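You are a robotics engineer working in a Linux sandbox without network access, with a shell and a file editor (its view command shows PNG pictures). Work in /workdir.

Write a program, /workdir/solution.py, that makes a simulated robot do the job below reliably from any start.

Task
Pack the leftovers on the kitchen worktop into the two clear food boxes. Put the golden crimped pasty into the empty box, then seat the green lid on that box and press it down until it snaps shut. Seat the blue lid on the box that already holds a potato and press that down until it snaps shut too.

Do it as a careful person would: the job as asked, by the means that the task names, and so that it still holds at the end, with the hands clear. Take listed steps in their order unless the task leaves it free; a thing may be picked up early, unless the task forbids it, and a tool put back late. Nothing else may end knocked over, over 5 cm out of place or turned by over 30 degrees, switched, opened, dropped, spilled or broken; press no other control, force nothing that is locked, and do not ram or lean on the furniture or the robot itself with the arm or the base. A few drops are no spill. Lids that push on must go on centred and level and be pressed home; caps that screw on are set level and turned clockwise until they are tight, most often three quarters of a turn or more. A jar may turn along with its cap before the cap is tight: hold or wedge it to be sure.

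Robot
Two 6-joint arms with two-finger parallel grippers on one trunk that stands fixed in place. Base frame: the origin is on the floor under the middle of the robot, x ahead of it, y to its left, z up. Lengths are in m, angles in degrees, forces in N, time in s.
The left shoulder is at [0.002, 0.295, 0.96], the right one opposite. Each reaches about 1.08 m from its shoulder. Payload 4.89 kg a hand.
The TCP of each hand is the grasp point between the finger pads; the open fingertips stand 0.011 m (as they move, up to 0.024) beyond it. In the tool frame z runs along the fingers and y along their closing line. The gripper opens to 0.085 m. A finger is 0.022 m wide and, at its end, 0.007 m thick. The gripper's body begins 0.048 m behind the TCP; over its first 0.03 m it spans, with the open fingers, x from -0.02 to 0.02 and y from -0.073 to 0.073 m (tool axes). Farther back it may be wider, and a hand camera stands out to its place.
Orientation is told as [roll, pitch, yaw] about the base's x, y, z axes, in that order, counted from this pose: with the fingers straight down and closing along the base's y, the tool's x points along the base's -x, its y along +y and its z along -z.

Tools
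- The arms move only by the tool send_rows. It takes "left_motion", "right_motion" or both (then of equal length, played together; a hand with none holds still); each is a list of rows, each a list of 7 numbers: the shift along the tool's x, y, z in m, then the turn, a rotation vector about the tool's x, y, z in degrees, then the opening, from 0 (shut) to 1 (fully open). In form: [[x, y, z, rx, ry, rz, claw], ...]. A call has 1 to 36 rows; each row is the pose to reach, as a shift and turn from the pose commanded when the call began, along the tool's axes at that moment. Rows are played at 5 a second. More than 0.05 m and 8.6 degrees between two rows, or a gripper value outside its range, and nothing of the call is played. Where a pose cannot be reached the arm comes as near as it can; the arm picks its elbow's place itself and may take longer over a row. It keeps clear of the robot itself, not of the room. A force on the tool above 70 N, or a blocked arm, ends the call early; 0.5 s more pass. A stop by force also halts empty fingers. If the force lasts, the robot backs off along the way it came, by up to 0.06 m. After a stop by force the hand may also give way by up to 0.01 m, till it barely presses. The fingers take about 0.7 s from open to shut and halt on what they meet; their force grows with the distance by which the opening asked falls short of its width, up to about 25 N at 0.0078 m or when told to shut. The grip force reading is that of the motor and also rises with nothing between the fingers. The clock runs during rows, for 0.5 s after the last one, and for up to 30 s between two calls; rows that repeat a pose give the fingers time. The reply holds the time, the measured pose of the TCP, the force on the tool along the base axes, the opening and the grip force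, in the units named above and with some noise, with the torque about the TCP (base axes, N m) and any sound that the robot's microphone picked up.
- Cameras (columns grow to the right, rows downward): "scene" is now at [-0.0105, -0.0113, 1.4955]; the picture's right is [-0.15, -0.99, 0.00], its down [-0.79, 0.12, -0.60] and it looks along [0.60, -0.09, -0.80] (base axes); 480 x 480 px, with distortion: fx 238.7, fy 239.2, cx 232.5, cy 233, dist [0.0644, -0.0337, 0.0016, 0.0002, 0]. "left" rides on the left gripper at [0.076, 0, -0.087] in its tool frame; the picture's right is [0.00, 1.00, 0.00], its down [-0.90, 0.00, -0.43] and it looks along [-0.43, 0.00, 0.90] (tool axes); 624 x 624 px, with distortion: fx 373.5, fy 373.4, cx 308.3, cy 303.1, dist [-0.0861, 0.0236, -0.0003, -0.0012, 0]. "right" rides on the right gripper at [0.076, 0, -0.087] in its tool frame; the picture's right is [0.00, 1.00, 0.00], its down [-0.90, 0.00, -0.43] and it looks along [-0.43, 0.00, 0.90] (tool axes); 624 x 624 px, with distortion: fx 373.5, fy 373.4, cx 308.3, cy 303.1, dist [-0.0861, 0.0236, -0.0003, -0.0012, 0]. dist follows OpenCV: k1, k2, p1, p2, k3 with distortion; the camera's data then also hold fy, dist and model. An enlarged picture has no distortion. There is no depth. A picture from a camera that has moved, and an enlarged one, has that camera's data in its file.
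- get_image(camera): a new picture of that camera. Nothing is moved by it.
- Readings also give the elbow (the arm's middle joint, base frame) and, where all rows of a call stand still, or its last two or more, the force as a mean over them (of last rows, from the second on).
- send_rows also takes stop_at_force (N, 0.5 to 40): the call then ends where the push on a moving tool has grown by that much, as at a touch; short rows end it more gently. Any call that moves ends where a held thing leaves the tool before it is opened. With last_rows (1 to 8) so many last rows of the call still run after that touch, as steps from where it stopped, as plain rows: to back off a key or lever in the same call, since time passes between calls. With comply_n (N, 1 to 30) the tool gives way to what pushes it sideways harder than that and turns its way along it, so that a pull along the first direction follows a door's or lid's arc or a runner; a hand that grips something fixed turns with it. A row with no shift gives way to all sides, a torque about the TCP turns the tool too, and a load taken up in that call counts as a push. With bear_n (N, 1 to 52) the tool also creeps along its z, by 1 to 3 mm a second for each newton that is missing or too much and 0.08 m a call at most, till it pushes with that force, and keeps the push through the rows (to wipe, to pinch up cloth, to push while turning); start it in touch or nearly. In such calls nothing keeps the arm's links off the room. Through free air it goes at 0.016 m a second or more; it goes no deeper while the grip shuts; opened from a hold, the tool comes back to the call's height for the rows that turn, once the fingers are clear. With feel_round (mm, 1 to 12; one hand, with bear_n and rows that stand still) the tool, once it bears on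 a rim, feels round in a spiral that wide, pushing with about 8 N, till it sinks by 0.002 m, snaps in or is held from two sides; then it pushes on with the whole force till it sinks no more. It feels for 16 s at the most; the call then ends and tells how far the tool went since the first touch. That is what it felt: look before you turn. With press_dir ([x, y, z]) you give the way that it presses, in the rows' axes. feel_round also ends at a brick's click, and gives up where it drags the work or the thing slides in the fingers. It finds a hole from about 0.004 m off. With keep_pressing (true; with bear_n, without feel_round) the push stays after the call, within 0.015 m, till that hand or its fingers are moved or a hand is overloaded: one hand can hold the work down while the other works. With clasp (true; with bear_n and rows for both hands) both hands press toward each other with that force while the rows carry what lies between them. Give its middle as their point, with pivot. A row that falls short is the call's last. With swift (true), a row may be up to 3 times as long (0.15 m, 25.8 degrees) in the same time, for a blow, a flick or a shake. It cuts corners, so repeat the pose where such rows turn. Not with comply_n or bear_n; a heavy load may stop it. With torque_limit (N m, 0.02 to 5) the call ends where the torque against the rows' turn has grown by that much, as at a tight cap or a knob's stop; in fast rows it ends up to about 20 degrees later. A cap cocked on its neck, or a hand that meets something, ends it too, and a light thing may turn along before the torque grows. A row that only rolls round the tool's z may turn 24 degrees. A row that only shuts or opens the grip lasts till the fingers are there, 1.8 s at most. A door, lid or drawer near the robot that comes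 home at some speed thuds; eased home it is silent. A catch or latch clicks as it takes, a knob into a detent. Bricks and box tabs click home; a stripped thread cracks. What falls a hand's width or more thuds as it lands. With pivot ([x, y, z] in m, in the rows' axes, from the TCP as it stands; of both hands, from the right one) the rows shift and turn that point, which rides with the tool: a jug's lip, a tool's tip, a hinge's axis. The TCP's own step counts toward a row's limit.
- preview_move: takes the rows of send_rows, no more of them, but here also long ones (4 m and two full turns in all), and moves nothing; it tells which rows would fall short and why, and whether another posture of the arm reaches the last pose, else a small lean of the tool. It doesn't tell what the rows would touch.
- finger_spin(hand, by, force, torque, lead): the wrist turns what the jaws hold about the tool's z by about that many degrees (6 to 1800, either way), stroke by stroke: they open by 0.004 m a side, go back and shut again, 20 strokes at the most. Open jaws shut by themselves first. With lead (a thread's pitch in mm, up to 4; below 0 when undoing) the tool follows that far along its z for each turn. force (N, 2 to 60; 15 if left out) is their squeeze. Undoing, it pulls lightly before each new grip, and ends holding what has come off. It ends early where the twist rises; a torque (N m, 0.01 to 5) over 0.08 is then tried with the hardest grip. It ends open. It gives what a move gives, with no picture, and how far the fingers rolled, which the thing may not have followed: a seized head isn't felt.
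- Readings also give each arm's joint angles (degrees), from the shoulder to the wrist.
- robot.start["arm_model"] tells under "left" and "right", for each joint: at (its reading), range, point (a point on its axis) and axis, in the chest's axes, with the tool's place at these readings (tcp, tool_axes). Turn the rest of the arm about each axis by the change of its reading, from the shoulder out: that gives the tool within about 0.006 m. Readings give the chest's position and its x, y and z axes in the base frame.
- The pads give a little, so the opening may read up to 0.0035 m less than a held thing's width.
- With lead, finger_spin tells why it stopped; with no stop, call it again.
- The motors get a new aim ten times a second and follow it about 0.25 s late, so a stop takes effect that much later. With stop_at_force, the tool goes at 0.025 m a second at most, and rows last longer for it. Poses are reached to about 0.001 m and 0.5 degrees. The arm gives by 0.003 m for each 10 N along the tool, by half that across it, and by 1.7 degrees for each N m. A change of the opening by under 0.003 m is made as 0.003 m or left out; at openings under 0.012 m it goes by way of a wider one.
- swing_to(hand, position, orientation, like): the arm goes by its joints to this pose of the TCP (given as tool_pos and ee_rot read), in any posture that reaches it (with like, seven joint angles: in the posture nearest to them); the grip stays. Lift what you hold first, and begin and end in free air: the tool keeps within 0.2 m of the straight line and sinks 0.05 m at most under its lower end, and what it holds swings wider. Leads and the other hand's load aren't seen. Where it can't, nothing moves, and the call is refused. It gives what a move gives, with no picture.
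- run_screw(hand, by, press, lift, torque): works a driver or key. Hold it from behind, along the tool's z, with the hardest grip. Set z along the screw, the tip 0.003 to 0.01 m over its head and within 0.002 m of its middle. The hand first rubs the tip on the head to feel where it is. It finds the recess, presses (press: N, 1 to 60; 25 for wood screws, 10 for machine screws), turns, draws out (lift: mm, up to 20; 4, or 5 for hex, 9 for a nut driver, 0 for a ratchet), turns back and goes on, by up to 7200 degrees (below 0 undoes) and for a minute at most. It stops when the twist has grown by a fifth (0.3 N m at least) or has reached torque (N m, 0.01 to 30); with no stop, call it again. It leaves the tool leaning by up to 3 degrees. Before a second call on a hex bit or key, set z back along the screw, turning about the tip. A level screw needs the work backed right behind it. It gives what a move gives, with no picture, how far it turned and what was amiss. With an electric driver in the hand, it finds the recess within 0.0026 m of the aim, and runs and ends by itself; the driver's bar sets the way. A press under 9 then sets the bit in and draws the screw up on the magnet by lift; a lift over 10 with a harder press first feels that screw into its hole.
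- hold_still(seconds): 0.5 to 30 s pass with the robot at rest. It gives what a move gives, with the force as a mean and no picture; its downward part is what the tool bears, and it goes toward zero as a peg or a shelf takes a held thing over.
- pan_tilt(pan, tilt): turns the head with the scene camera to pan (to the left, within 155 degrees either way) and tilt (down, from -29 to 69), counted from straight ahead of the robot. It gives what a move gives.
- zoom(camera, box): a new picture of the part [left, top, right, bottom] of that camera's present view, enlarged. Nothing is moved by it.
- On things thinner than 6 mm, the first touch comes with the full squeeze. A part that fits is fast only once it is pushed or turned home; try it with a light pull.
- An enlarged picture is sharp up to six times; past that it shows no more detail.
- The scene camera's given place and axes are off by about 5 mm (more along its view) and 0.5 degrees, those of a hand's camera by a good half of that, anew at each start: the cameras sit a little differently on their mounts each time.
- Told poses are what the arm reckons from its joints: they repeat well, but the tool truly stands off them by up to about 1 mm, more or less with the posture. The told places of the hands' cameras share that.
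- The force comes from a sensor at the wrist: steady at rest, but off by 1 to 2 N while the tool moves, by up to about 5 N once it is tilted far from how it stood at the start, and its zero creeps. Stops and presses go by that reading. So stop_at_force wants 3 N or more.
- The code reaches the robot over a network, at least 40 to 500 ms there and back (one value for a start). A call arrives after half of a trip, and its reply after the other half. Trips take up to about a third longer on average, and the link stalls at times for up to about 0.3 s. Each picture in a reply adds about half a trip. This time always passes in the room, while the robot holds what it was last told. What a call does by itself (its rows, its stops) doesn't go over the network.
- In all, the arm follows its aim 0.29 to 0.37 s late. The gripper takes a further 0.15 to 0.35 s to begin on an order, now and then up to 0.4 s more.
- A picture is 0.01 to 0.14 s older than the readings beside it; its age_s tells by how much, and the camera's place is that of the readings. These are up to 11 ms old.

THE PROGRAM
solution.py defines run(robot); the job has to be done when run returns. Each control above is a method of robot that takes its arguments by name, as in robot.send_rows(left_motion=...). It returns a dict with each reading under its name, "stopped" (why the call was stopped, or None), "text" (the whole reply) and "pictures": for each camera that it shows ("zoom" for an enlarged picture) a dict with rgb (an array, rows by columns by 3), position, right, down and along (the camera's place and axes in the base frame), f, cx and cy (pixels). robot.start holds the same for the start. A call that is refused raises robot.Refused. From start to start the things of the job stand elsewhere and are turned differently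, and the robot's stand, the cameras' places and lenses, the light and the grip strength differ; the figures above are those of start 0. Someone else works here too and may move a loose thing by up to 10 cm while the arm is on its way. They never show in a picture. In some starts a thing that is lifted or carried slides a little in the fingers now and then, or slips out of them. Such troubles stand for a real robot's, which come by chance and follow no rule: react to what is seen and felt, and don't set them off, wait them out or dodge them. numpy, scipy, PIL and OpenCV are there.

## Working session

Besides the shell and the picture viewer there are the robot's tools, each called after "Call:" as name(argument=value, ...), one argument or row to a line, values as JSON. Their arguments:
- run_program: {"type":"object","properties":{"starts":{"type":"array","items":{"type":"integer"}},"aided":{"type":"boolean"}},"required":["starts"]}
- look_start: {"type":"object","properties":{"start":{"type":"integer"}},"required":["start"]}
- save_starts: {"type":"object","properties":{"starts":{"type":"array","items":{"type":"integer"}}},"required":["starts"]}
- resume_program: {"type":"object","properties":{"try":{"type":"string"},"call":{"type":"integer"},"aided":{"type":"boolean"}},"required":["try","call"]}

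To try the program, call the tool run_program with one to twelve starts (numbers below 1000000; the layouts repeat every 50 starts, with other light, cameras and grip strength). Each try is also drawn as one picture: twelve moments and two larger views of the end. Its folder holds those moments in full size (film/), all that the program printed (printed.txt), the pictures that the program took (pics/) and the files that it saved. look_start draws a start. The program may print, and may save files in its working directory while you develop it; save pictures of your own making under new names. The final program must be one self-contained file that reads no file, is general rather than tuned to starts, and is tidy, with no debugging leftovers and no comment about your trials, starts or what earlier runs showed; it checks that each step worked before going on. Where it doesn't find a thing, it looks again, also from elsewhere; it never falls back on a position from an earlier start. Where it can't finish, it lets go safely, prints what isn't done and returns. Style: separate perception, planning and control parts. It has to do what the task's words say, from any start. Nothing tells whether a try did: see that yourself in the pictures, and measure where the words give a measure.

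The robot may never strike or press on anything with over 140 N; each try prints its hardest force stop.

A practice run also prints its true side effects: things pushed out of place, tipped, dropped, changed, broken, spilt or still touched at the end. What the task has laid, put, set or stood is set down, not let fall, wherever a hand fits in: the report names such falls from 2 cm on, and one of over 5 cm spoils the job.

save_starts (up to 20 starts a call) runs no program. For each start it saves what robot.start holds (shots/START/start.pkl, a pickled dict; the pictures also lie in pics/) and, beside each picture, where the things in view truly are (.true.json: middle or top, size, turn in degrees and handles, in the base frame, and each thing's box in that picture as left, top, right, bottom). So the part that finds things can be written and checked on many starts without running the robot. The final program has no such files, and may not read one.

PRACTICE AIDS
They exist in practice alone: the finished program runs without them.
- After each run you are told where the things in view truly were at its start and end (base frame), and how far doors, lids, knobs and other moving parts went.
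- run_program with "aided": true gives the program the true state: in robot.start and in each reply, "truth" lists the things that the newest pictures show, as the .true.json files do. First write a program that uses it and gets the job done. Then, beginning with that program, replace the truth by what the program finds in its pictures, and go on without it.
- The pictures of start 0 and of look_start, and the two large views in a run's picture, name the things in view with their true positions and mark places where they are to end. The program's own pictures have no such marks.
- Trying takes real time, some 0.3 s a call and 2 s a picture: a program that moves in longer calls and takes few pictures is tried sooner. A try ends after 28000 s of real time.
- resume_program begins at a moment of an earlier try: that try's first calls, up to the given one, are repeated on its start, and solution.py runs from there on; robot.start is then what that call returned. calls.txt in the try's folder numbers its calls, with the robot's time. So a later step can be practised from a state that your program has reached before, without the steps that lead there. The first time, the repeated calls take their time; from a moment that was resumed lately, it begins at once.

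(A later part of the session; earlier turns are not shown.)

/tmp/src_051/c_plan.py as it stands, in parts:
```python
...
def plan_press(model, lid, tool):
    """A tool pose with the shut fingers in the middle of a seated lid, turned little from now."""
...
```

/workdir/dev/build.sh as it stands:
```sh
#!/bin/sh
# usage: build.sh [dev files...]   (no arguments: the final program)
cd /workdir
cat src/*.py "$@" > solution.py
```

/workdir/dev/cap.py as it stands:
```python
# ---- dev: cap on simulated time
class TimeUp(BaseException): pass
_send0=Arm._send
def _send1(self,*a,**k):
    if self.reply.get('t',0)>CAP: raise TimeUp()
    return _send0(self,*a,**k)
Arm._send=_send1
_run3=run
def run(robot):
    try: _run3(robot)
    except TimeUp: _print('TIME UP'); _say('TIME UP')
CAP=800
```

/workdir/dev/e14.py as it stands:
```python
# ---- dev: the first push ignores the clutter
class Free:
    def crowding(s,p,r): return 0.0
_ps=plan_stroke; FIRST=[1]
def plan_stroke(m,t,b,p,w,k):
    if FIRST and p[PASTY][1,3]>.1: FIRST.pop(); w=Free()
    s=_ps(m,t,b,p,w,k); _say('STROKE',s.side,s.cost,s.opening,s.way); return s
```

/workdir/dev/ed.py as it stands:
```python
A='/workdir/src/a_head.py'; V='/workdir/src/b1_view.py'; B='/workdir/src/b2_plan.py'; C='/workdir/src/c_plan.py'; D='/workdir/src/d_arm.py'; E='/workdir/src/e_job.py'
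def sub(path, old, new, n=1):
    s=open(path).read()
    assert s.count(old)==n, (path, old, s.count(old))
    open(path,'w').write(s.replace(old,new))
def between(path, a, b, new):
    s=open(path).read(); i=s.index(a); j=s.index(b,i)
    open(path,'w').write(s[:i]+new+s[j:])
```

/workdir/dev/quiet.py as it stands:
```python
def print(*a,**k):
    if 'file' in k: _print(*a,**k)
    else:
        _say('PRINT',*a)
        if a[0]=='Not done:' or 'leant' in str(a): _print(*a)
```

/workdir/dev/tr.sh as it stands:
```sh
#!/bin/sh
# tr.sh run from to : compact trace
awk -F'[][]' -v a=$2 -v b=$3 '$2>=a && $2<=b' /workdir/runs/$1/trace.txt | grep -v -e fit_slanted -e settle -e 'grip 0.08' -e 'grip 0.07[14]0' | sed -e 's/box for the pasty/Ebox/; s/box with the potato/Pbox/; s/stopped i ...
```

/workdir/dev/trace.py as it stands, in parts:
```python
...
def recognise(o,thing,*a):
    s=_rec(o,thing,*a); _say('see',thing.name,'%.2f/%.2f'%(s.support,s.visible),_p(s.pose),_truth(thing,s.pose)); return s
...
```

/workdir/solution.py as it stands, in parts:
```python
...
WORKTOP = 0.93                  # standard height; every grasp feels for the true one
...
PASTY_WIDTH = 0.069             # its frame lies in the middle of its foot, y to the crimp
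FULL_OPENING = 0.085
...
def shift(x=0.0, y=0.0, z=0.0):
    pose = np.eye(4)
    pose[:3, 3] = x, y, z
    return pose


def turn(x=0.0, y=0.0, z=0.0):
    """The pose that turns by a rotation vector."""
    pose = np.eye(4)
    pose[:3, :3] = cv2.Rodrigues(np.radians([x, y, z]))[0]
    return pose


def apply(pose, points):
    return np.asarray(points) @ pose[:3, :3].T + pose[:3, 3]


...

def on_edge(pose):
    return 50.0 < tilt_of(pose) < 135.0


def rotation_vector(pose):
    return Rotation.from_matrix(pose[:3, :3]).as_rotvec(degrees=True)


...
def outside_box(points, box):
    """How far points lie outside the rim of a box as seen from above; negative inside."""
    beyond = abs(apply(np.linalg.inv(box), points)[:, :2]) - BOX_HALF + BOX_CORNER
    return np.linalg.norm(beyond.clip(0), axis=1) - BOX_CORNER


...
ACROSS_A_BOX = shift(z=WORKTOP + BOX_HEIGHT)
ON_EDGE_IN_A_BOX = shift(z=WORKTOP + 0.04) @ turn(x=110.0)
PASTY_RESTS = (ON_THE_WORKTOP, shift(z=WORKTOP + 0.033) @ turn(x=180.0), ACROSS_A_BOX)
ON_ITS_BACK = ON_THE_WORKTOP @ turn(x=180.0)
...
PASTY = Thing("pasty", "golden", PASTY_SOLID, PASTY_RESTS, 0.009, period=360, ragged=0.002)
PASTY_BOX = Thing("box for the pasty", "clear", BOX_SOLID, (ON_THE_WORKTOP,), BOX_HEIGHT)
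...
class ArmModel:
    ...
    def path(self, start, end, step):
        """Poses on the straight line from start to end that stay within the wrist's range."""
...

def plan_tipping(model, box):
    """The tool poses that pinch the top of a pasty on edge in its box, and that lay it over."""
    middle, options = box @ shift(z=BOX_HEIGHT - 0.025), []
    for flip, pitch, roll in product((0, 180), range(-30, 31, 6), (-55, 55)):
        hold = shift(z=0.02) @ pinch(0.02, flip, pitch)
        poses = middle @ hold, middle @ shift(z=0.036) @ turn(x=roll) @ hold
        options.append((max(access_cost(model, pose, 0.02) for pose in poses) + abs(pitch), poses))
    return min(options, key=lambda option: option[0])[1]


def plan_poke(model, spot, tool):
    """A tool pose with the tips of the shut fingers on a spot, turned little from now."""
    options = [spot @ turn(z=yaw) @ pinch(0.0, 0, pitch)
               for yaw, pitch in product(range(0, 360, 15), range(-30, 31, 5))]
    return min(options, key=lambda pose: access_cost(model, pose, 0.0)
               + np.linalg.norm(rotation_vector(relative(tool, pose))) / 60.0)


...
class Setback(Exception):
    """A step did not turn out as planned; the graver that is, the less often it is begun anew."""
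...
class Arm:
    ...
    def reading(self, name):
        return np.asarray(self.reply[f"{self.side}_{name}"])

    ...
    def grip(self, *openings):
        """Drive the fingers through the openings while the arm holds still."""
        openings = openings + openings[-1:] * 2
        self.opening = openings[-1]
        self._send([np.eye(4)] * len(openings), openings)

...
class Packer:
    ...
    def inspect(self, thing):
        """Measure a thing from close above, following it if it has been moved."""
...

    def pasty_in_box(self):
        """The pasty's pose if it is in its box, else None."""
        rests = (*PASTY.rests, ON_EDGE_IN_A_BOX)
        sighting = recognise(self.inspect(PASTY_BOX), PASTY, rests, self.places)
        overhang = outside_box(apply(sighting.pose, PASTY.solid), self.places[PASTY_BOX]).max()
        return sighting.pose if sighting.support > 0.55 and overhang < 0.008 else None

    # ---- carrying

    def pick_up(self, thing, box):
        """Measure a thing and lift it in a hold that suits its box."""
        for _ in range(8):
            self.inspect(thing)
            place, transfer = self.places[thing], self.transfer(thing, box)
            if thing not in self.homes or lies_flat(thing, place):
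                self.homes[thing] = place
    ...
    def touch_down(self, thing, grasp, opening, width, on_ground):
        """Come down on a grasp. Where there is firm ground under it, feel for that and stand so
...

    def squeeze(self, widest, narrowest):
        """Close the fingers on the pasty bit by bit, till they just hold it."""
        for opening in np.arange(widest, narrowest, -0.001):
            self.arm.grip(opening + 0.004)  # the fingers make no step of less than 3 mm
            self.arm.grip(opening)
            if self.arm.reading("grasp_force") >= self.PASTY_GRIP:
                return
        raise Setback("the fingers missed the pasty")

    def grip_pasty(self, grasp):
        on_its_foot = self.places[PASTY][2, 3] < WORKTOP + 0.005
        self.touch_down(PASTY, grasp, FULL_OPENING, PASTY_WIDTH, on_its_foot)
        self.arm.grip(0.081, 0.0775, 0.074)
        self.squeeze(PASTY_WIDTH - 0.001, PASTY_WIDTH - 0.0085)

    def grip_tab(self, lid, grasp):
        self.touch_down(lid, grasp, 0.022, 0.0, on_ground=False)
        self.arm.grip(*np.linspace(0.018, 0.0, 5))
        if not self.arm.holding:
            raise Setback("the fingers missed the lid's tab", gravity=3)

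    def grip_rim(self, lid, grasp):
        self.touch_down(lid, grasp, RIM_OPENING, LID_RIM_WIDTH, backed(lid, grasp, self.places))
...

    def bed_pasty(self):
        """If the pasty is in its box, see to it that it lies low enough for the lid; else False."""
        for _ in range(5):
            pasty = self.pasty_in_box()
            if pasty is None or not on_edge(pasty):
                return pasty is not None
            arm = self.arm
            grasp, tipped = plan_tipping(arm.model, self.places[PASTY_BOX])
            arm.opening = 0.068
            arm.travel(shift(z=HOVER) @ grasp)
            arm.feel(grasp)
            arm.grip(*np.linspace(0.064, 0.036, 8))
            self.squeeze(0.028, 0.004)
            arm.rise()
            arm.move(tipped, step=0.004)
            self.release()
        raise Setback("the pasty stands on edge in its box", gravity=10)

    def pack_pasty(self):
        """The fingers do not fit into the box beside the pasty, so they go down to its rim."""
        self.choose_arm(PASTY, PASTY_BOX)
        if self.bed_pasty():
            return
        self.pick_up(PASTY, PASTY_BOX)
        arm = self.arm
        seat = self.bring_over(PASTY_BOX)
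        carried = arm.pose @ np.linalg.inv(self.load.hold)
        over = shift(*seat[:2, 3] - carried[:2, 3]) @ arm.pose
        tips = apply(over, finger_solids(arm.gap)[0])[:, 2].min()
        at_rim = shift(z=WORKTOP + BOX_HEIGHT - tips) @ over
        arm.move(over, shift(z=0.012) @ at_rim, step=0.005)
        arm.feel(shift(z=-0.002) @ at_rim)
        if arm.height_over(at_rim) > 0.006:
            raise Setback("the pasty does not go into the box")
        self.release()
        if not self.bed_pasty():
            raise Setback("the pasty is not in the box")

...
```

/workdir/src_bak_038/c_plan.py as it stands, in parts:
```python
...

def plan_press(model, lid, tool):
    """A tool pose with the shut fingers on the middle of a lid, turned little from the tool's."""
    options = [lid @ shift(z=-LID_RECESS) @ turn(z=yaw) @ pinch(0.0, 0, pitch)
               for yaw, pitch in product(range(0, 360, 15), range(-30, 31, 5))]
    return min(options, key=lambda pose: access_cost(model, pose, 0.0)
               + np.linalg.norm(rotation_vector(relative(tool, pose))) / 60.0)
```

View /workdir/runs/057_start13/film.png

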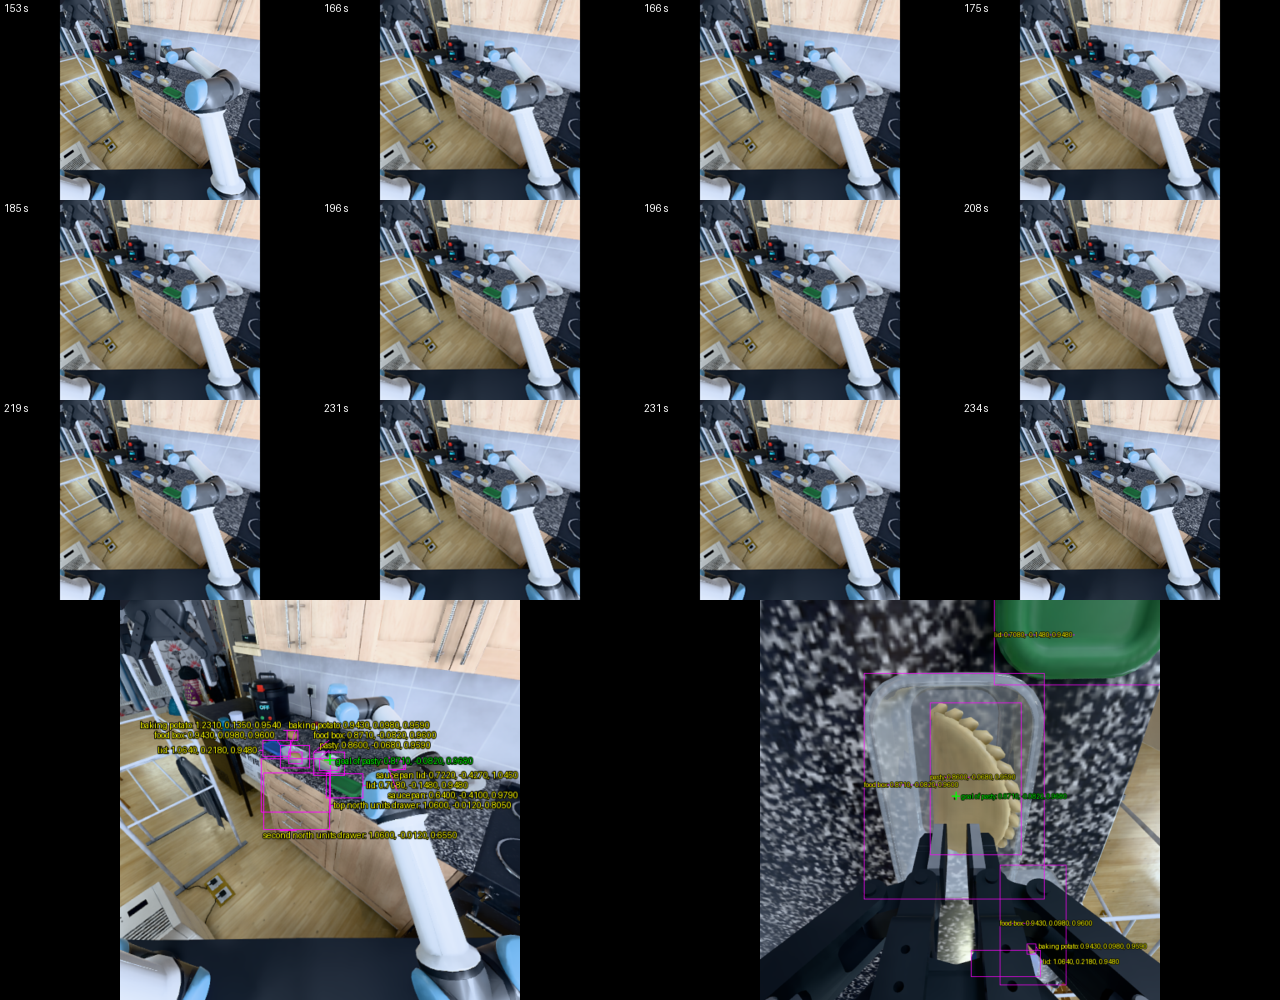

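```bash
cd /workdir/dev && cat > /tmp/e.py <<'EOF'
from ed import *
between(C,'def plan_tipping','def plan_poke','')
sub(C,'''def plan_poke(''','''def plan_press(''')
sub(E,'plan_poke','plan_press')
sub(B,'''ON_EDGE_IN_A_BOX = shift(z=WORKTOP + 0.04) @ turn(x=110.0)
''','')
between(A,'def on_edge','def rotation_vector','')
between(E,'    def pasty_in_box','    # ---- carrying','''    def pasty_packed(self):
        sighting = recognise(self.inspect(PASTY_BOX), PASTY, PASTY.rests, self.places)
        overhang = outside_box(apply(sighting.pose, PASTY.solid), self.places[PASTY_BOX]).max()
        return sighting.support > 0.55 and overhang < 0.008

''')
between(E,'    def squeeze','    def grip_tab','''    def grip_pasty(self, grasp):
        arm = self.arm
        on_its_foot = self.places[PASTY][2, 3] < WORKTOP + 0.005
        self.touch_down(PASTY, grasp, FULL_OPENING, PASTY_WIDTH, on_its_foot)
        arm.grip(0.081, 0.0775, 0.074)
        for opening in PASTY_WIDTH - np.arange(0.001, 0.009, 0.001):
            arm.grip(opening + 0.004)  # the fingers make no step of less than 3 mm
            arm.grip(opening)
            if arm.reading("grasp_force") >= self.PASTY_GRIP:
                return
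        raise Setback("the fingers missed the pasty")

''')
between(E,'    def bed_pasty','    def pack_pasty','')
sub(E,'self.bed_pasty()','self.pasty_packed()',2)
EOF
python3 -c "import sys; sys.path.insert(0,'.'); exec(open('/tmp/e.py').read())" && cd ..
dev/build.sh && python3 dev/unused.py; awk 'length>100' src/*.py; dev/build.sh dev/rec.py dev/trace.py dev/quiet.py dev/e14.py dev/cap.py; python3 -m py_compile solution.py
```

```text
unused ['_', 'run']
  free in residuals {'pairs', 'correction'}
  free in moved {'grounded', 'play', 'pivot', 'thing', 'pose'}
  free in misfit {'overhead', 'pixels', 'points', 'normals', 'moved', 'edges'}
  free in residuals {'weights', 'misfit', 'span'}
  free in seating_cost {'places', 'box', 'thing'}
  free in room {'tops', 'body'}
  free in attempt {'trouble'}
```

Call:
run_program(
  starts=[13,63,113,130,180,7],
  aided=true,
)

```text
start 13: the program ran to its end; ended at 455 s after 185 calls; force stops 0; side effects: none; picture: runs/058_start13/film.png
truly, at the start (base frame, m): pasty middle [1.017, -0.273, 0.947], turned -102.0 degrees; food box middle [0.874, -0.082, 0.96], turned -132.0 degrees; food box middle [0.943, 0.098, 0.96], turned -132.0 degrees; cooker front left knob middle [0.263, -0.543, 0.857], turned to 180.0 degrees (shut 180.0, open 0.0); cooker back left knob middle [0.194, -0.62, 0.857], turned to 180.0 degrees (shut 180.0, open 0.0)
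truly, at the end (base frame, m): pasty middle [0.881, -0.086, 0.963], turned -134.0 degrees; food box middle [0.876, -0.083, 0.96], turned -134.0 degrees; food box middle [0.946, 0.095, 0.96], turned -132.0 degrees
truly, parts that move: cooker front left knob turns from 180 (shut) to 0 (open) degrees: 180 at the start, 180 to 180 on the way, 180 at the end; cooker back left knob turns from 180 (shut) to 0 (open) degrees: 180 at the start, 180 to 180 on the way, 180 at the end; top north units drawer slides from 0 (shut) to 475 (open) mm: 0 at the start, 0 to 0 on the way, 0 at the end; dial turns from 0 (shut) to 355 (open) degrees: 0 at the start, 0 to 0 on the way, 0 at the end; second north units drawer slides from 0 (shut) to 475 (open) mm: 0 at the start, 0 to 0 on the way, 0 at the end; pressure cooker lid catch slides from 0 (shut) to 20 (open) mm: 0 at the start, 0 to 0 on the way, 0 at the end; pressure cooker stop button slides from 0 (shut) to 3 (open) mm: -0 at the start, -0 to -0 on the way, -0 at the end; pressure cooker start button slides from 0 (shut) to 3 (open) mm: -0 at the start, -0 to -0 on the way, -0 at the end

start 63: the program ran to its end; ended at 563 s after 212 calls; force stops 0; side effects: none; picture: runs/058_start63/film.png
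truly, at the start (base frame, m): pasty middle [1.017, -0.273, 0.947], turned -102.0 degrees; food box middle [0.874, -0.082, 0.96], turned -132.0 degrees; food box middle [0.943, 0.098, 0.96], turned -132.0 degrees; lid middle [0.708, -0.148, 0.948], turned -132.0 degrees; saucepan lid middle [0.722, -0.427, 1.045], turned 168.0 degrees
truly, at the end (base frame, m): pasty middle [0.88, -0.082, 0.963], turned -139.0 degrees; food box middle [0.877, -0.084, 0.96], turned -132.0 degrees; food box middle [0.946, 0.095, 0.96], turned -132.0 degrees
truly, parts that move: top north units drawer slides from 0 (shut) to 475 (open) mm: 0 at the start, 0 to 0 on the way, 0 at the end; dial turns from 0 (shut) to 355 (open) degrees: 0 at the start, 0 to 0 on the way, 0 at the end; second north units drawer slides from 0 (shut) to 475 (open) mm: 0 at the start, 0 to 0 on the way, 0 at the end; pressure cooker lid catch slides from 0 (shut) to 20 (open) mm: 0 at the start, 0 to 0 on the way, 0 at the end; pressure cooker stop button slides from 0 (shut) to 3 (open) mm: -0 at the start, -0 to -0 on the way, -0 at the end; pressure cooker start button slides from 0 (shut) to 3 (open) mm: -0 at the start, -0 to -0 on the way, -0 at the end

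start 113: the program ran to its end; ended at 448 s after 181 calls; force stops 0; side effects: none; picture: runs/058_start113/film.png
truly, at the start (base frame, m): pasty middle [1.017, -0.273, 0.947], turned -102.0 degrees; food box middle [0.874, -0.082, 0.96], turned -132.0 degrees; food box middle [0.943, 0.098, 0.96], turned -132.0 degrees; lid middle [0.708, -0.148, 0.948], turned -132.0 degrees; saucepan lid middle [0.722, -0.427, 1.045], turned 168.0 degrees; saucepan middle [0.64, -0.41, 0.979], turned 168.0 degrees
truly, at the end (base frame, m): pasty middle [0.88, -0.089, 0.962], turned -128.0 degrees; food box middle [0.878, -0.083, 0.96], turned -132.0 degrees; food box middle [0.945, 0.096, 0.96], turned -131.0 degrees
truly, parts that move: top north units drawer slides from 0 (shut) to 475 (open) mm: 0 at the start, 0 to 0 on the way, 0 at the end; dial turns from 0 (shut) to 355 (open) degrees: 0 at the start, 0 to 0 on the way, 0 at the end; second north units drawer slides from 0 (shut) to 475 (open) mm: 0 at the start, 0 to 0 on the way, 0 at the end; pressure cooker lid catch slides from 0 (shut) to 20 (open) mm: 0 at the start, 0 to 0 on the way, 0 at the end; pressure cooker stop button slides from 0 (shut) to 3 (open) mm: -0 at the start, -0 to -0 on the way, -0 at the end; pressure cooker start button slides from 0 (shut) to 3 (open) mm: -0 at the start, -0 to -0 on the way, -0 at the end

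start 130: the program ran to its end; ended at 561 s after 224 calls; force stops 0; side effects: none; picture: runs/058_start130/film.png
truly, at the start (base frame, m): pasty middle [0.953, 0.174, 0.947], turned -125.0 degrees; food box middle [0.705, -0.113, 0.96], turned 158.0 degrees; food box middle [0.515, 0.171, 0.96], turned -88.0 degrees; lid middle [0.518, -0.169, 0.948], turned -88.0 degrees; baking potato middle [0.515, 0.171, 0.959], turned -88.0 degrees; saucepan lid middle [0.723, -0.36, 1.045], turned -148.0 degrees; lid middle [0.519, 0.341, 0.948], turned -88.0 degrees; saucepan middle [0.652, -0.404, 0.979], turned -148.0 degrees; baking potato middle [0.697, 0.398, 0.954], turned -88.0 degrees
truly, at the end (base frame, m): food box middle [0.704, -0.113, 0.96], turned 159.0 degrees; food box middle [0.519, 0.172, 0.96], turned -88.0 degrees
truly, parts that move: top north units drawer slides from 0 (shut) to 475 (open) mm: 0 at the start, 0 to 0 on the way, 0 at the end; dial turns from 0 (shut) to 355 (open) degrees: 0 at the start, 0 to 0 on the way, 0 at the end; second north units drawer slides from 0 (shut) to 475 (open) mm: 0 at the start, 0 to 0 on the way, 0 at the end; pressure cooker lid claw slides from 0 (shut) to 20 (open) mm: 0 at the start, 0 to 0 on the way, 0 at the end; pressure cooker stop button slides from 0 (shut) to 3 (open) mm: -0 at the start, -0 to -0 on the way, -0 at the end; pressure cooker lid catch slides from 0 (shut) to 20 (open) mm: 0 at the start, 0 to 0 on the way, 0 at the end; pressure cooker start button slides from 0 (shut) to 3 (open) mm: -0 at the start, -0 to -0 on the way, -0 at the end

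start 180: the program ran to its end; ended at 730 s after 274 calls; force stops 0; side effects: none; picture: runs/058_start180/film.png
truly, at the start (base frame, m): pasty middle [0.953, 0.174, 0.947], turned -125.0 degrees; food box middle [0.705, -0.112, 0.96], turned 158.0 degrees; food box middle [0.515, 0.171, 0.96], turned -88.0 degrees; baking potato middle [0.515, 0.171, 0.959], turned -88.0 degrees; lid middle [0.519, 0.342, 0.948], turned -88.0 degrees; lid middle [0.518, -0.169, 0.948], turned -88.0 degrees; baking potato middle [0.696, 0.399, 0.954], turned -88.0 degrees
truly, at the end (base frame, m): pasty middle [0.706, -0.113, 0.962], turned 164.0 degrees; food box middle [0.709, -0.108, 0.96], turned 159.0 degrees; food box middle [0.519, 0.172, 0.96], turned -88.0 degrees
truly, parts that move: top north units drawer slides from 0 (shut) to 475 (open) mm: 0 at the start, 0 to 0 on the way, 0 at the end; dial turns from 0 (shut) to 355 (open) degrees: 0 at the start, 0 to 0.1 on the way, 0.1 at the end; second north units drawer slides from 0 (shut) to 475 (open) mm: 0 at the start, 0 to 0 on the way, 0 at the end; pressure cooker lid claw slides from 0 (shut) to 20 (open) mm: 0 at the start, 0 to 0 on the way, 0 at the end; pressure cooker stop button slides from 0 (shut) to 3 (open) mm: -0 at the start, -0 to -0 on the way, -0 at the end; pressure cooker lid catch slides from 0 (shut) to 20 (open) mm: 0 at the start, 0 to 0 on the way, 0 at the end; pressure cooker start button slides from 0 (shut) to 3 (open) mm: -0 at the start, -0 to -0 on the way, -0 at the end

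start 7: the program ran to its end; ended at 378 s after 171 calls; force stops 0; side effects: none; picture: runs/058_start7/film.png
truly, at the start (base frame, m): pasty middle [0.629, 0.164, 0.947], turned -34.0 degrees; food box middle [0.667, -0.043, 0.96], turned 6.0 degrees; food box middle [0.441, 0.135, 0.96], turned -90.0 degrees; lid middle [0.451, 0.305, 0.948], turned -90.0 degrees; baking potato middle [0.441, 0.135, 0.959], turned -90.0 degrees; baking potato middle [0.631, 0.355, 0.954], turned -90.0 degrees; lid middle [0.43, -0.205, 0.948], turned -90.0 degrees; pressure cooker lid catch middle [0.627, 0.615, 1.181], slid to 0.0 (shut 0.0, open 0.02); dial middle [0.811, 0.304, 0.978], turned to 0.0 degrees (shut 0.0, open 355.0); kitchen timer middle [0.811, 0.304, 0.947], turned -90.0 degrees; pressure cooker stop button middle [0.652, 0.599, 0.995], slid to -0.0 (shut 0.0, open 0.003); top north units drawer middle [0.603, 0.131, 0.805], slid to 0.0 (shut 0.0, open 0.475)
truly, at the end (base frame, m): pasty middle [0.667, -0.034, 0.962], turned 11.0 degrees; food box middle [0.666, -0.04, 0.96], turned 6.0 degrees; food box middle [0.445, 0.137, 0.96], turned -90.0 degrees; third cooker-side wall cupboard cupboard door middle [0.684, -0.222, 1.678], turned to 0.0 degrees (shut 0.0, open 94.0); second cooker-side wall cupboard cupboard door middle [0.685, 0.124, 1.678], turned to 0.0 degrees (shut 0.0, open 94.0)
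truly, parts that move: pressure cooker lid catch slides from 0 (shut) to 20 (open) mm: 0 at the start, 0 to 0 on the way, 0 at the end; dial turns from 0 (shut) to 355 (open) degrees: 0 at the start, 0 to 0 on the way, 0 at the end; pressure cooker stop button slides from 0 (shut) to 3 (open) mm: -0 at the start, -0 to -0 on the way, -0 at the end; top north units drawer slides from 0 (shut) to 475 (open) mm: 0 at the start, 0 to 0 on the way, 0 at the end; second cooker-side wall cupboard cupboard door turns from 0 (shut) to 94 (open) degrees: 0 at the start, 0 to 0 on the way, 0 at the end; third cooker-side wall cupboard cupboard door turns from 0 (shut) to 94 (open) degrees: 0 at the start, 0 to 0 on the way, 0 at the end; second north units drawer slides from 0 (shut) to 475 (open) mm: 0 at the start, 0 to 0 on the way, 0 at the end; pressure cooker start button slides from 0 (shut) to 3 (open) mm: -0 at the start, -0 to -0 on the way, -0 at the end
```

```bash
cd /workdir; cat dev/sum.sh; for s in 13 63 113 130 180 7; do echo == $s; grep -E "STROKE|PRINT|END|DONE (shift|turn|press)" runs/058_start$s/trace.txt | cut -c1-170; done
```

```text
#!/bin/sh
# compact story of a run: drops, setbacks, first sighting after them
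for r in "$@"; do echo "== $r"; awk '/DROP|Setback|Not done/{if($0!~/practice/)print; w=1; next} /DONE (shift|pack|press|turn|move)|TIME/{print; w=/shift|turn|move/} / see (pasty|green|blue).*TRUE/{if(w)print; w=0}' /workdir/runs/$r/trace.txt | sed -e 's/PRINT Setback: //; s/stopped in row//; s/; the commanded.*//; s/ \[[0-9.]*, [0-9.]*\]$//; s/\[[0-9.-]* [0-9.-]* \([0-9.]*\) y/[\1 y/' | cut -c1-130 | head -${N:-40}; done
== 13
[23] STROKE right 52.51790604576346 0.0 [-0.03339039  0.03016757  0.        ]
[33] DONE shift_free right lean 28
[36] STROKE right 38.73482032223875 0.04 [-0.0534141   0.02733008  0.        ]
[46] DONE shift_free right lean 30
[114] PRINT   [114] heard snap
[115] DONE press_lid right lean 10
[130] STROKE left 73.36569810970826 0.0 [-0.03004784  0.02640317  0.        ]
[142] DONE shift_free left lean 40
[182] PRINT   [182] heard snap
[183] DONE press_lid left lean 24
[185] END pasty [0.881, -0.086, 0.963] -134.0 26 [0.926, 0.999]
[185] END food box [0.876, -0.083, 0.96] -134.0 0 [0.93, 0.991]
[185] END food box [0.946, 0.095, 0.96] -132.0 0 [0.93, 0.991]
[185] END lid [0.946, 0.096, 0.991] -132.0 0 [0.982, 0.999]
[185] END lid [0.876, -0.083, 0.989] -134.0 0 [0.981, 0.998]
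== 63
[27] STROKE right 51.450065611417095 0.0 [-0.0335805  0.0299558  0.       ]
[36] DONE shift_free right lean 28
[39] STROKE right 39.06332194739317 0.04 [-0.05358587  0.02699174  0.        ]
[51] DONE shift_free right lean 30
[63] PRINT   [63] STOP stopped in row 3 (right hand): the held thing left the tool; the commanded pose is now the
[65] PRINT   [65] STOP stopped in row 3 (right hand): the held thing left the tool; the commanded pose is now the
[67] PRINT   [67] STOP stopped in row 3 (right hand): the held thing left the tool; the commanded pose is now the
[69] PRINT   [69] STOP stopped in row 3 (right hand): the held thing left the tool; the commanded pose is now the
[122] PRINT   [122] heard snap
[123] DONE press_lid right lean 9
[142] STROKE left 70.23423186540856 0.0 [-0.02945475  0.02706322  0.        ]
[153] DONE shift_free left lean 40
[167] PRINT   [167] STOP stopped in row 9 (left hand): the held thing left the tool; the commanded pose is now the 
[167] PRINT Setback: stopped in row 9 (left hand): the held thing left the tool; the commanded pose is now the measured one
[209] PRINT   [209] heard snap
[210] DONE press_lid left lean 24
[212] END pasty [0.88, -0.082, 0.963] -139.0 23 [0.933, 0.993]
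[212] END food box [0.877, -0.084, 0.96] -132.0 0 [0.93, 0.991]
[212] END food box [0.946, 0.095, 0.96] -132.0 0 [0.93, 0.991]
[212] END lid [0.946, 0.095, 0.991] -132.0 0 [0.982, 0.999]
[212] END lid [0.877, -0.084, 0.989] -132.0 0 [0.981, 0.998]
== 113
[19] STROKE right 55.5861305986045 0.0 [-0.0334452   0.03010679  0.        ]
[29] DONE shift_free right lean 28
[32] STROKE right 41.00424155480793 0.0 [-0.0334452   0.03010679  0.        ]
[42] DONE shift_free right lean 22
[111] PRINT   [111] heard snap
[112] DONE press_lid right lean 9
[129] STROKE left 72.3571553084758 0.0 [-0.02974951  0.02673886  0.        ]
[140] DONE shift_free left lean 40
[178] PRINT   [178] heard snap
[179] DONE press_lid left lean 25
[181] END pasty [0.88, -0.089, 0.962] -128.0 25 [0.926, 0.999]
[181] END food box [0.878, -0.083, 0.96] -132.0 0 [0.93, 0.991]
[181] END food box [0.945, 0.096, 0.96] -131.0 0 [0.93, 0.991]
[181] END lid [0.945, 0.096, 0.991] -131.0 0 [0.982, 0.999]
[181] END lid [0.878, -0.083, 0.989] -132.0 0 [0.981, 0.998]
== 130
[19] STROKE left 18.478309729513505 0.04 [-0.04705489  0.11038948  0.        ]
[32] DONE shift_free left lean 30
[40] PRINT Setback: the fingers did not come down where they should
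[46] STROKE left 39.49346208441344 0.04 [-0.03366681 -0.08346584  0.        ]
[52] PRINT Setback: the fingers did not come down where they should
[59] STROKE left 41.88651769439791 0.04 [-0.02783106  0.01119965  0.        ]
[69] DONE shift_free left lean 10
[83] PRINT   [83] STOP stopped in row 9 (left hand): the held thing left the tool; the commanded pose is now the 
[83] PRINT Setback: stopped in row 9 (left hand): the held thing left the tool; the commanded pose is now the measured one
[94] PRINT Setback: the pasty has been moved
[158] PRINT   [158] heard snap
[159] DONE press_lid left lean 1
[182] PRINT   [182] STOP stopped in row 7 (left hand): the held thing left the tool; the commanded pose is now the 
[182] PRINT Setback: stopped in row 7 (left hand): the held thing left the tool; the commanded pose is now the measured one
[221] PRINT   [221] heard snap
[222] DONE press_lid left lean 1
[224] END pasty [0.702, -0.117, 0.963] 154.0 24 [0.923, 1.003]
[224] END food box [0.704, -0.113, 0.96] 159.0 0 [0.93, 0.991]
[224] END food box [0.519, 0.172, 0.96] -88.0 0 [0.93, 0.991]
[224] END lid [0.519, 0.172, 0.991] 92.0 0 [0.982, 0.999]
[224] END lid [0.704, -0.113, 0.989] -21.0 0 [0.981, 0.998]
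== 180
[19] STROKE left 18.555682711997974 0.04 [-0.04619195  0.11075335  0.        ]
[32] DONE shift_free left lean 30
[40] PRINT Setback: the fingers did not come down where they should
[46] STROKE left 39.00901997061518 0.04 [-0.04550851 -0.11103592  0.        ]
[51] PRINT Setback: the fingers did not come down where they should
[58] STROKE left 40.028421719389776 0.04 [0.02972642 0.0040423  0.        ]
[68] DONE shift_free left lean 10
[71] STROKE left 41.991313105832944 0.04 [0.02972642 0.0040423  0.        ]
[80] DONE shift_free left lean 10
[88] PRINT Setback: the fingers did not come down where they should
[94] STROKE left 45.17681059859308 0.04 [-0.02776354  0.01136599  0.        ]
[104] DONE shift_free left lean 10
[116] PRINT Setback: the fingers did not come down where they should
[122] STROKE left 37.793769491096754 0.0 [-0.04458764 -0.00607802  0.        ]
[135] DONE shift_free left lean 10
[180] PRINT   [180] STOP stopped in row 6 (left hand): the held thing left the tool; the commanded pose is now the 
[180] PRINT Setback: stopped in row 6 (left hand): the held thing left the tool; the commanded pose is now the measured one
[230] PRINT   [230] heard snap
[231] DONE press_lid right lean 0
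[271] PRINT   [271] heard snap
[272] DONE press_lid right lean 0
[274] END pasty [0.706, -0.113, 0.962] 164.0 24 [0.926, 0.998]
[274] END food box [0.709, -0.108, 0.96] 159.0 0 [0.93, 0.991]
[274] END food box [0.519, 0.172, 0.96] -88.0 0 [0.93, 0.991]
[274] END lid [0.52, 0.172, 0.991] -88.0 0 [0.982, 0.999]
[274] END lid [0.709, -0.108, 0.989] -21.0 0 [0.981, 0.998]
== 7
[21] PRINT Setback: the pasty has been moved
[108] PRINT   [108] heard snap
[109] DONE press_lid right lean 0
[125] PRINT   [125] STOP stopped in row 1 (right hand): the held thing left the tool; the commanded pose is now the
[125] PRINT Setback: stopped in row 1 (right hand): the held thing left the tool; the commanded pose is now the measured one
[168] PRINT   [168] heard snap
[169] DONE press_lid right lean 0
[171] END pasty [0.667, -0.034, 0.962] 11.0 24 [0.926, 0.998]
[171] END food box [0.666, -0.04, 0.96] 6.0 0 [0.93, 0.991]
[171] END food box [0.445, 0.136, 0.96] -90.0 0 [0.93, 0.991]
[171] END lid [0.445, 0.136, 0.991] -90.0 0 [0.982, 0.999]
[171] END lid [0.666, -0.04, 0.989] -174.0 0 [0.981, 0.998]
```

```bash
cd /workdir && dev/tr.sh 058_start63 51 85; dev/tr.sh 058_start13 46 70
```

```text
[51] DONE shift_free right lean 30
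[54] see pasty 0.97/1.00 [0.9344 -0.2090 y-104.5] TRUE [0.934, -0.21, 0.947] y-105.0 t0
[56] check_unmoved pasty 0.72/1.00 (2.1 -0.2 0.0 mm; 0.0 -0.0 0.5 deg) [0.9336 -0.2110 y-104.0] TRUE [0.934, -0.21, 0.947] y-105.0 t0
[57] feel False [-0.2 -0.8 -0. ] z 0.9688 gap 0.0851 g 0.0
[59] feel True [-0.4  0.1  6.8] z 0.9426 gap 0.0851 g 0.1
[62] grip 0.0720 z 0.9485 gap 0.0713 g 0.2
[63] PRINT   [63] STOP  3 (right hand): the held thing left the tool
[63] grip 0.0680 z 0.9484 gap 0.0779 g 0.0
[65] PRINT   [65] STOP  3 (right hand): the held thing left the tool
[65] grip 0.0670 z 0.9485 gap 0.0686 g 3.1
[66] grip 0.0700 z 0.9482 gap 0.0703 g 0.0
[67] PRINT   [67] STOP  3 (right hand): the held thing left the tool
[67] grip 0.0660 z 0.9481 gap 0.0686 g 2.0
[68] grip 0.0690 z 0.9479 gap 0.0696 g 0.4
[69] PRINT   [69] STOP  3 (right hand): the held thing left the tool
[69] grip 0.0650 z 0.9484 gap 0.0703 g 2.1
[70] grip 0.0680 z 0.9487 gap 0.0686 g 0.0
[71] grip 0.0640 z 0.9494 gap 0.0657 g 6.1
[72] DONE pick_up right lean 12
[74] check_load pasty 0.21/0.66 (-3.8 0.0 -0.1 mm; -0.0 1.2 -0.0 deg) [0.8766 -0.0784 1.0160 y-131.7 t1.4] TRUE [0.875, -0.082, 1.034] y-132.0 t0
[75] bring_over Ebox 0.38/0.38 (-0.7 -0.3 0.0 mm; 0.0 0.0 0.0 deg) [0.8747 -0.0828 y48.3] TRUE [0.874, -0.082, 0.96] y-132.0 t0
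[77] feel False [-0.1 -0.2  0.1] z 1.0093 gap 0.0657 g 5.4
[78] grip 0.0687 z 1.0093 gap 0.0693 g 0.1
[82] see Ebox 0.99/1.00 [0.8738 -0.0815 y48.2] TRUE [0.874, -0.082, 0.96] y-132.0 t0
[82] see pasty 0.89/1.00 [0.8799 -0.0800 y-136.8] TRUE [0.877, -0.081, 0.963] y-137.0 t24
[82] DONE pack_pasty right lean 10
[84] see Ebox 0.99/1.00 [0.8740 -0.0816 y48.2] TRUE [0.874, -0.082, 0.96] y-132.0 t0
[46] DONE shift_free right lean 30
[49] see pasty 0.95/1.00 [0.9330 -0.2091 y-104.8] TRUE [0.933, -0.209, 0.947] y-105.0 t0
[51] check_unmoved pasty 0.72/1.00 (1.0 -0.6 0.0 mm; 0.0 -0.0 0.5 deg) [0.9322 -0.2100 y-104.3] TRUE [0.933, -0.209, 0.947] y-105.0 t0
[52] feel False [ 0.4 -0.1 -0.1] z 0.9687 gap 0.0851 g 0.2
[54] feel True [-0.2  0.2  7. ] z 0.9428 gap 0.0851 g 0.0
[59] grip 0.0720 z 0.9487 gap 0.0710 g 0.3
[60] grip 0.0680 z 0.9491 gap 0.0688 g 4.7
[61] DONE pick_up right lean 12
[63] check_load pasty 0.39/0.70 (3.1 0.0 0.6 mm; -0.0 -9.9 -0.0 deg) [0.8716 -0.0836 1.0162 y-132.3 t9.7] TRUE [0.875, -0.082, 1.033] y-133.0 t0
[64] bring_over Ebox 0.38/0.38 (-0.5 -0.4 0.0 mm; 0.0 0.0 -0.0 deg) [0.8741 -0.0831 y47.9] TRUE [0.874, -0.082, 0.96] y-132.0 t0
[66] feel False [-0.1 -0.2  0.7] z 1.0091 gap 0.0688 g 3.9
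[67] grip 0.0718 z 1.0080 gap 0.0725 g 0.1
```

View /workdir/runs/058_start63/film.png

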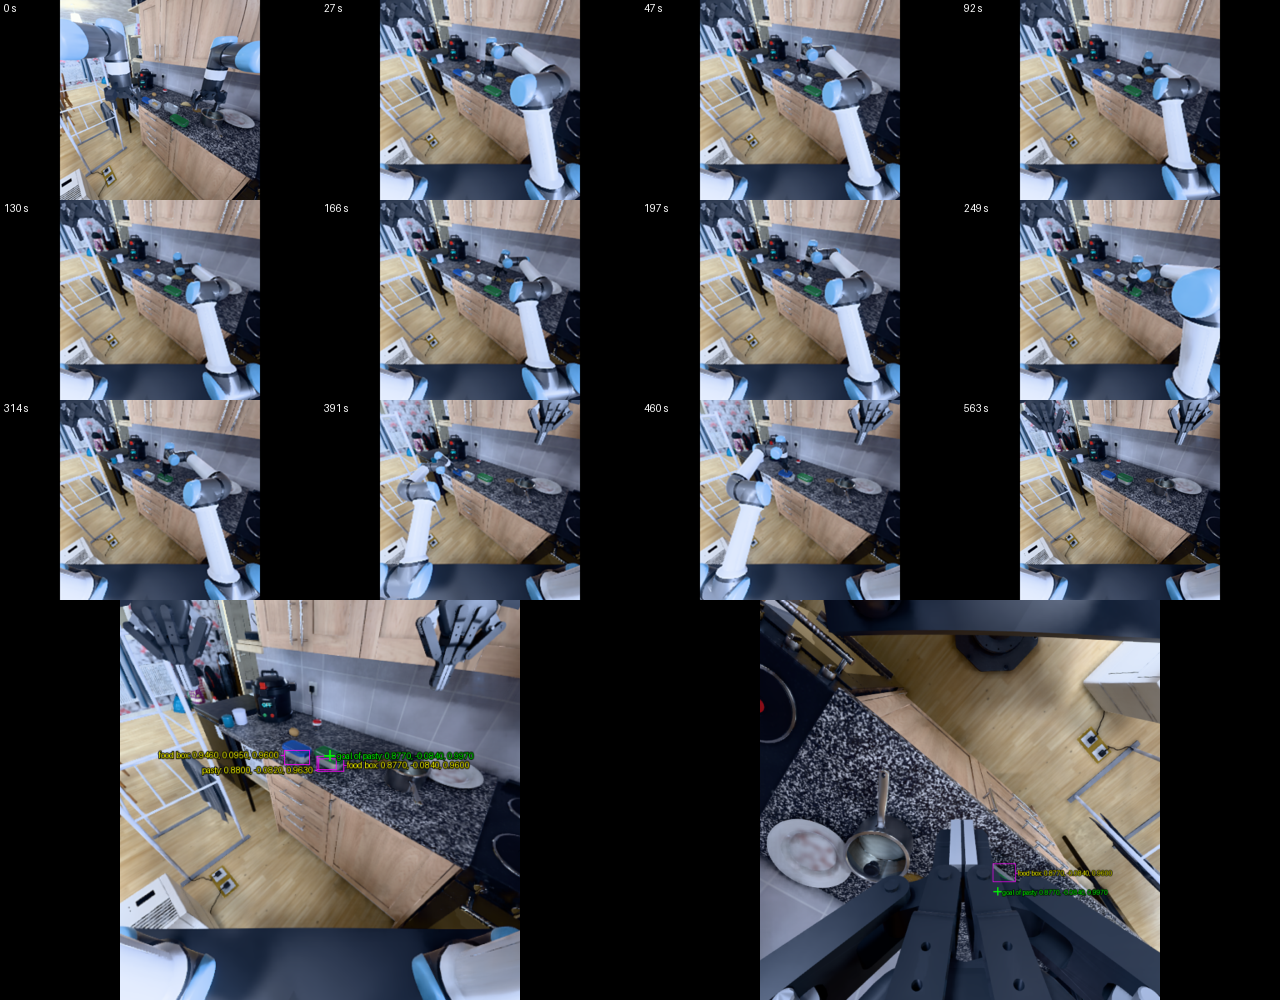

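```bash
cd /workdir && rm -rf /tmp/src_058 && cp -r src /tmp/src_058; dev/build.sh dev/rec.py dev/trace.py dev/quiet.py dev/cap.py
```

```text
(no output)
```

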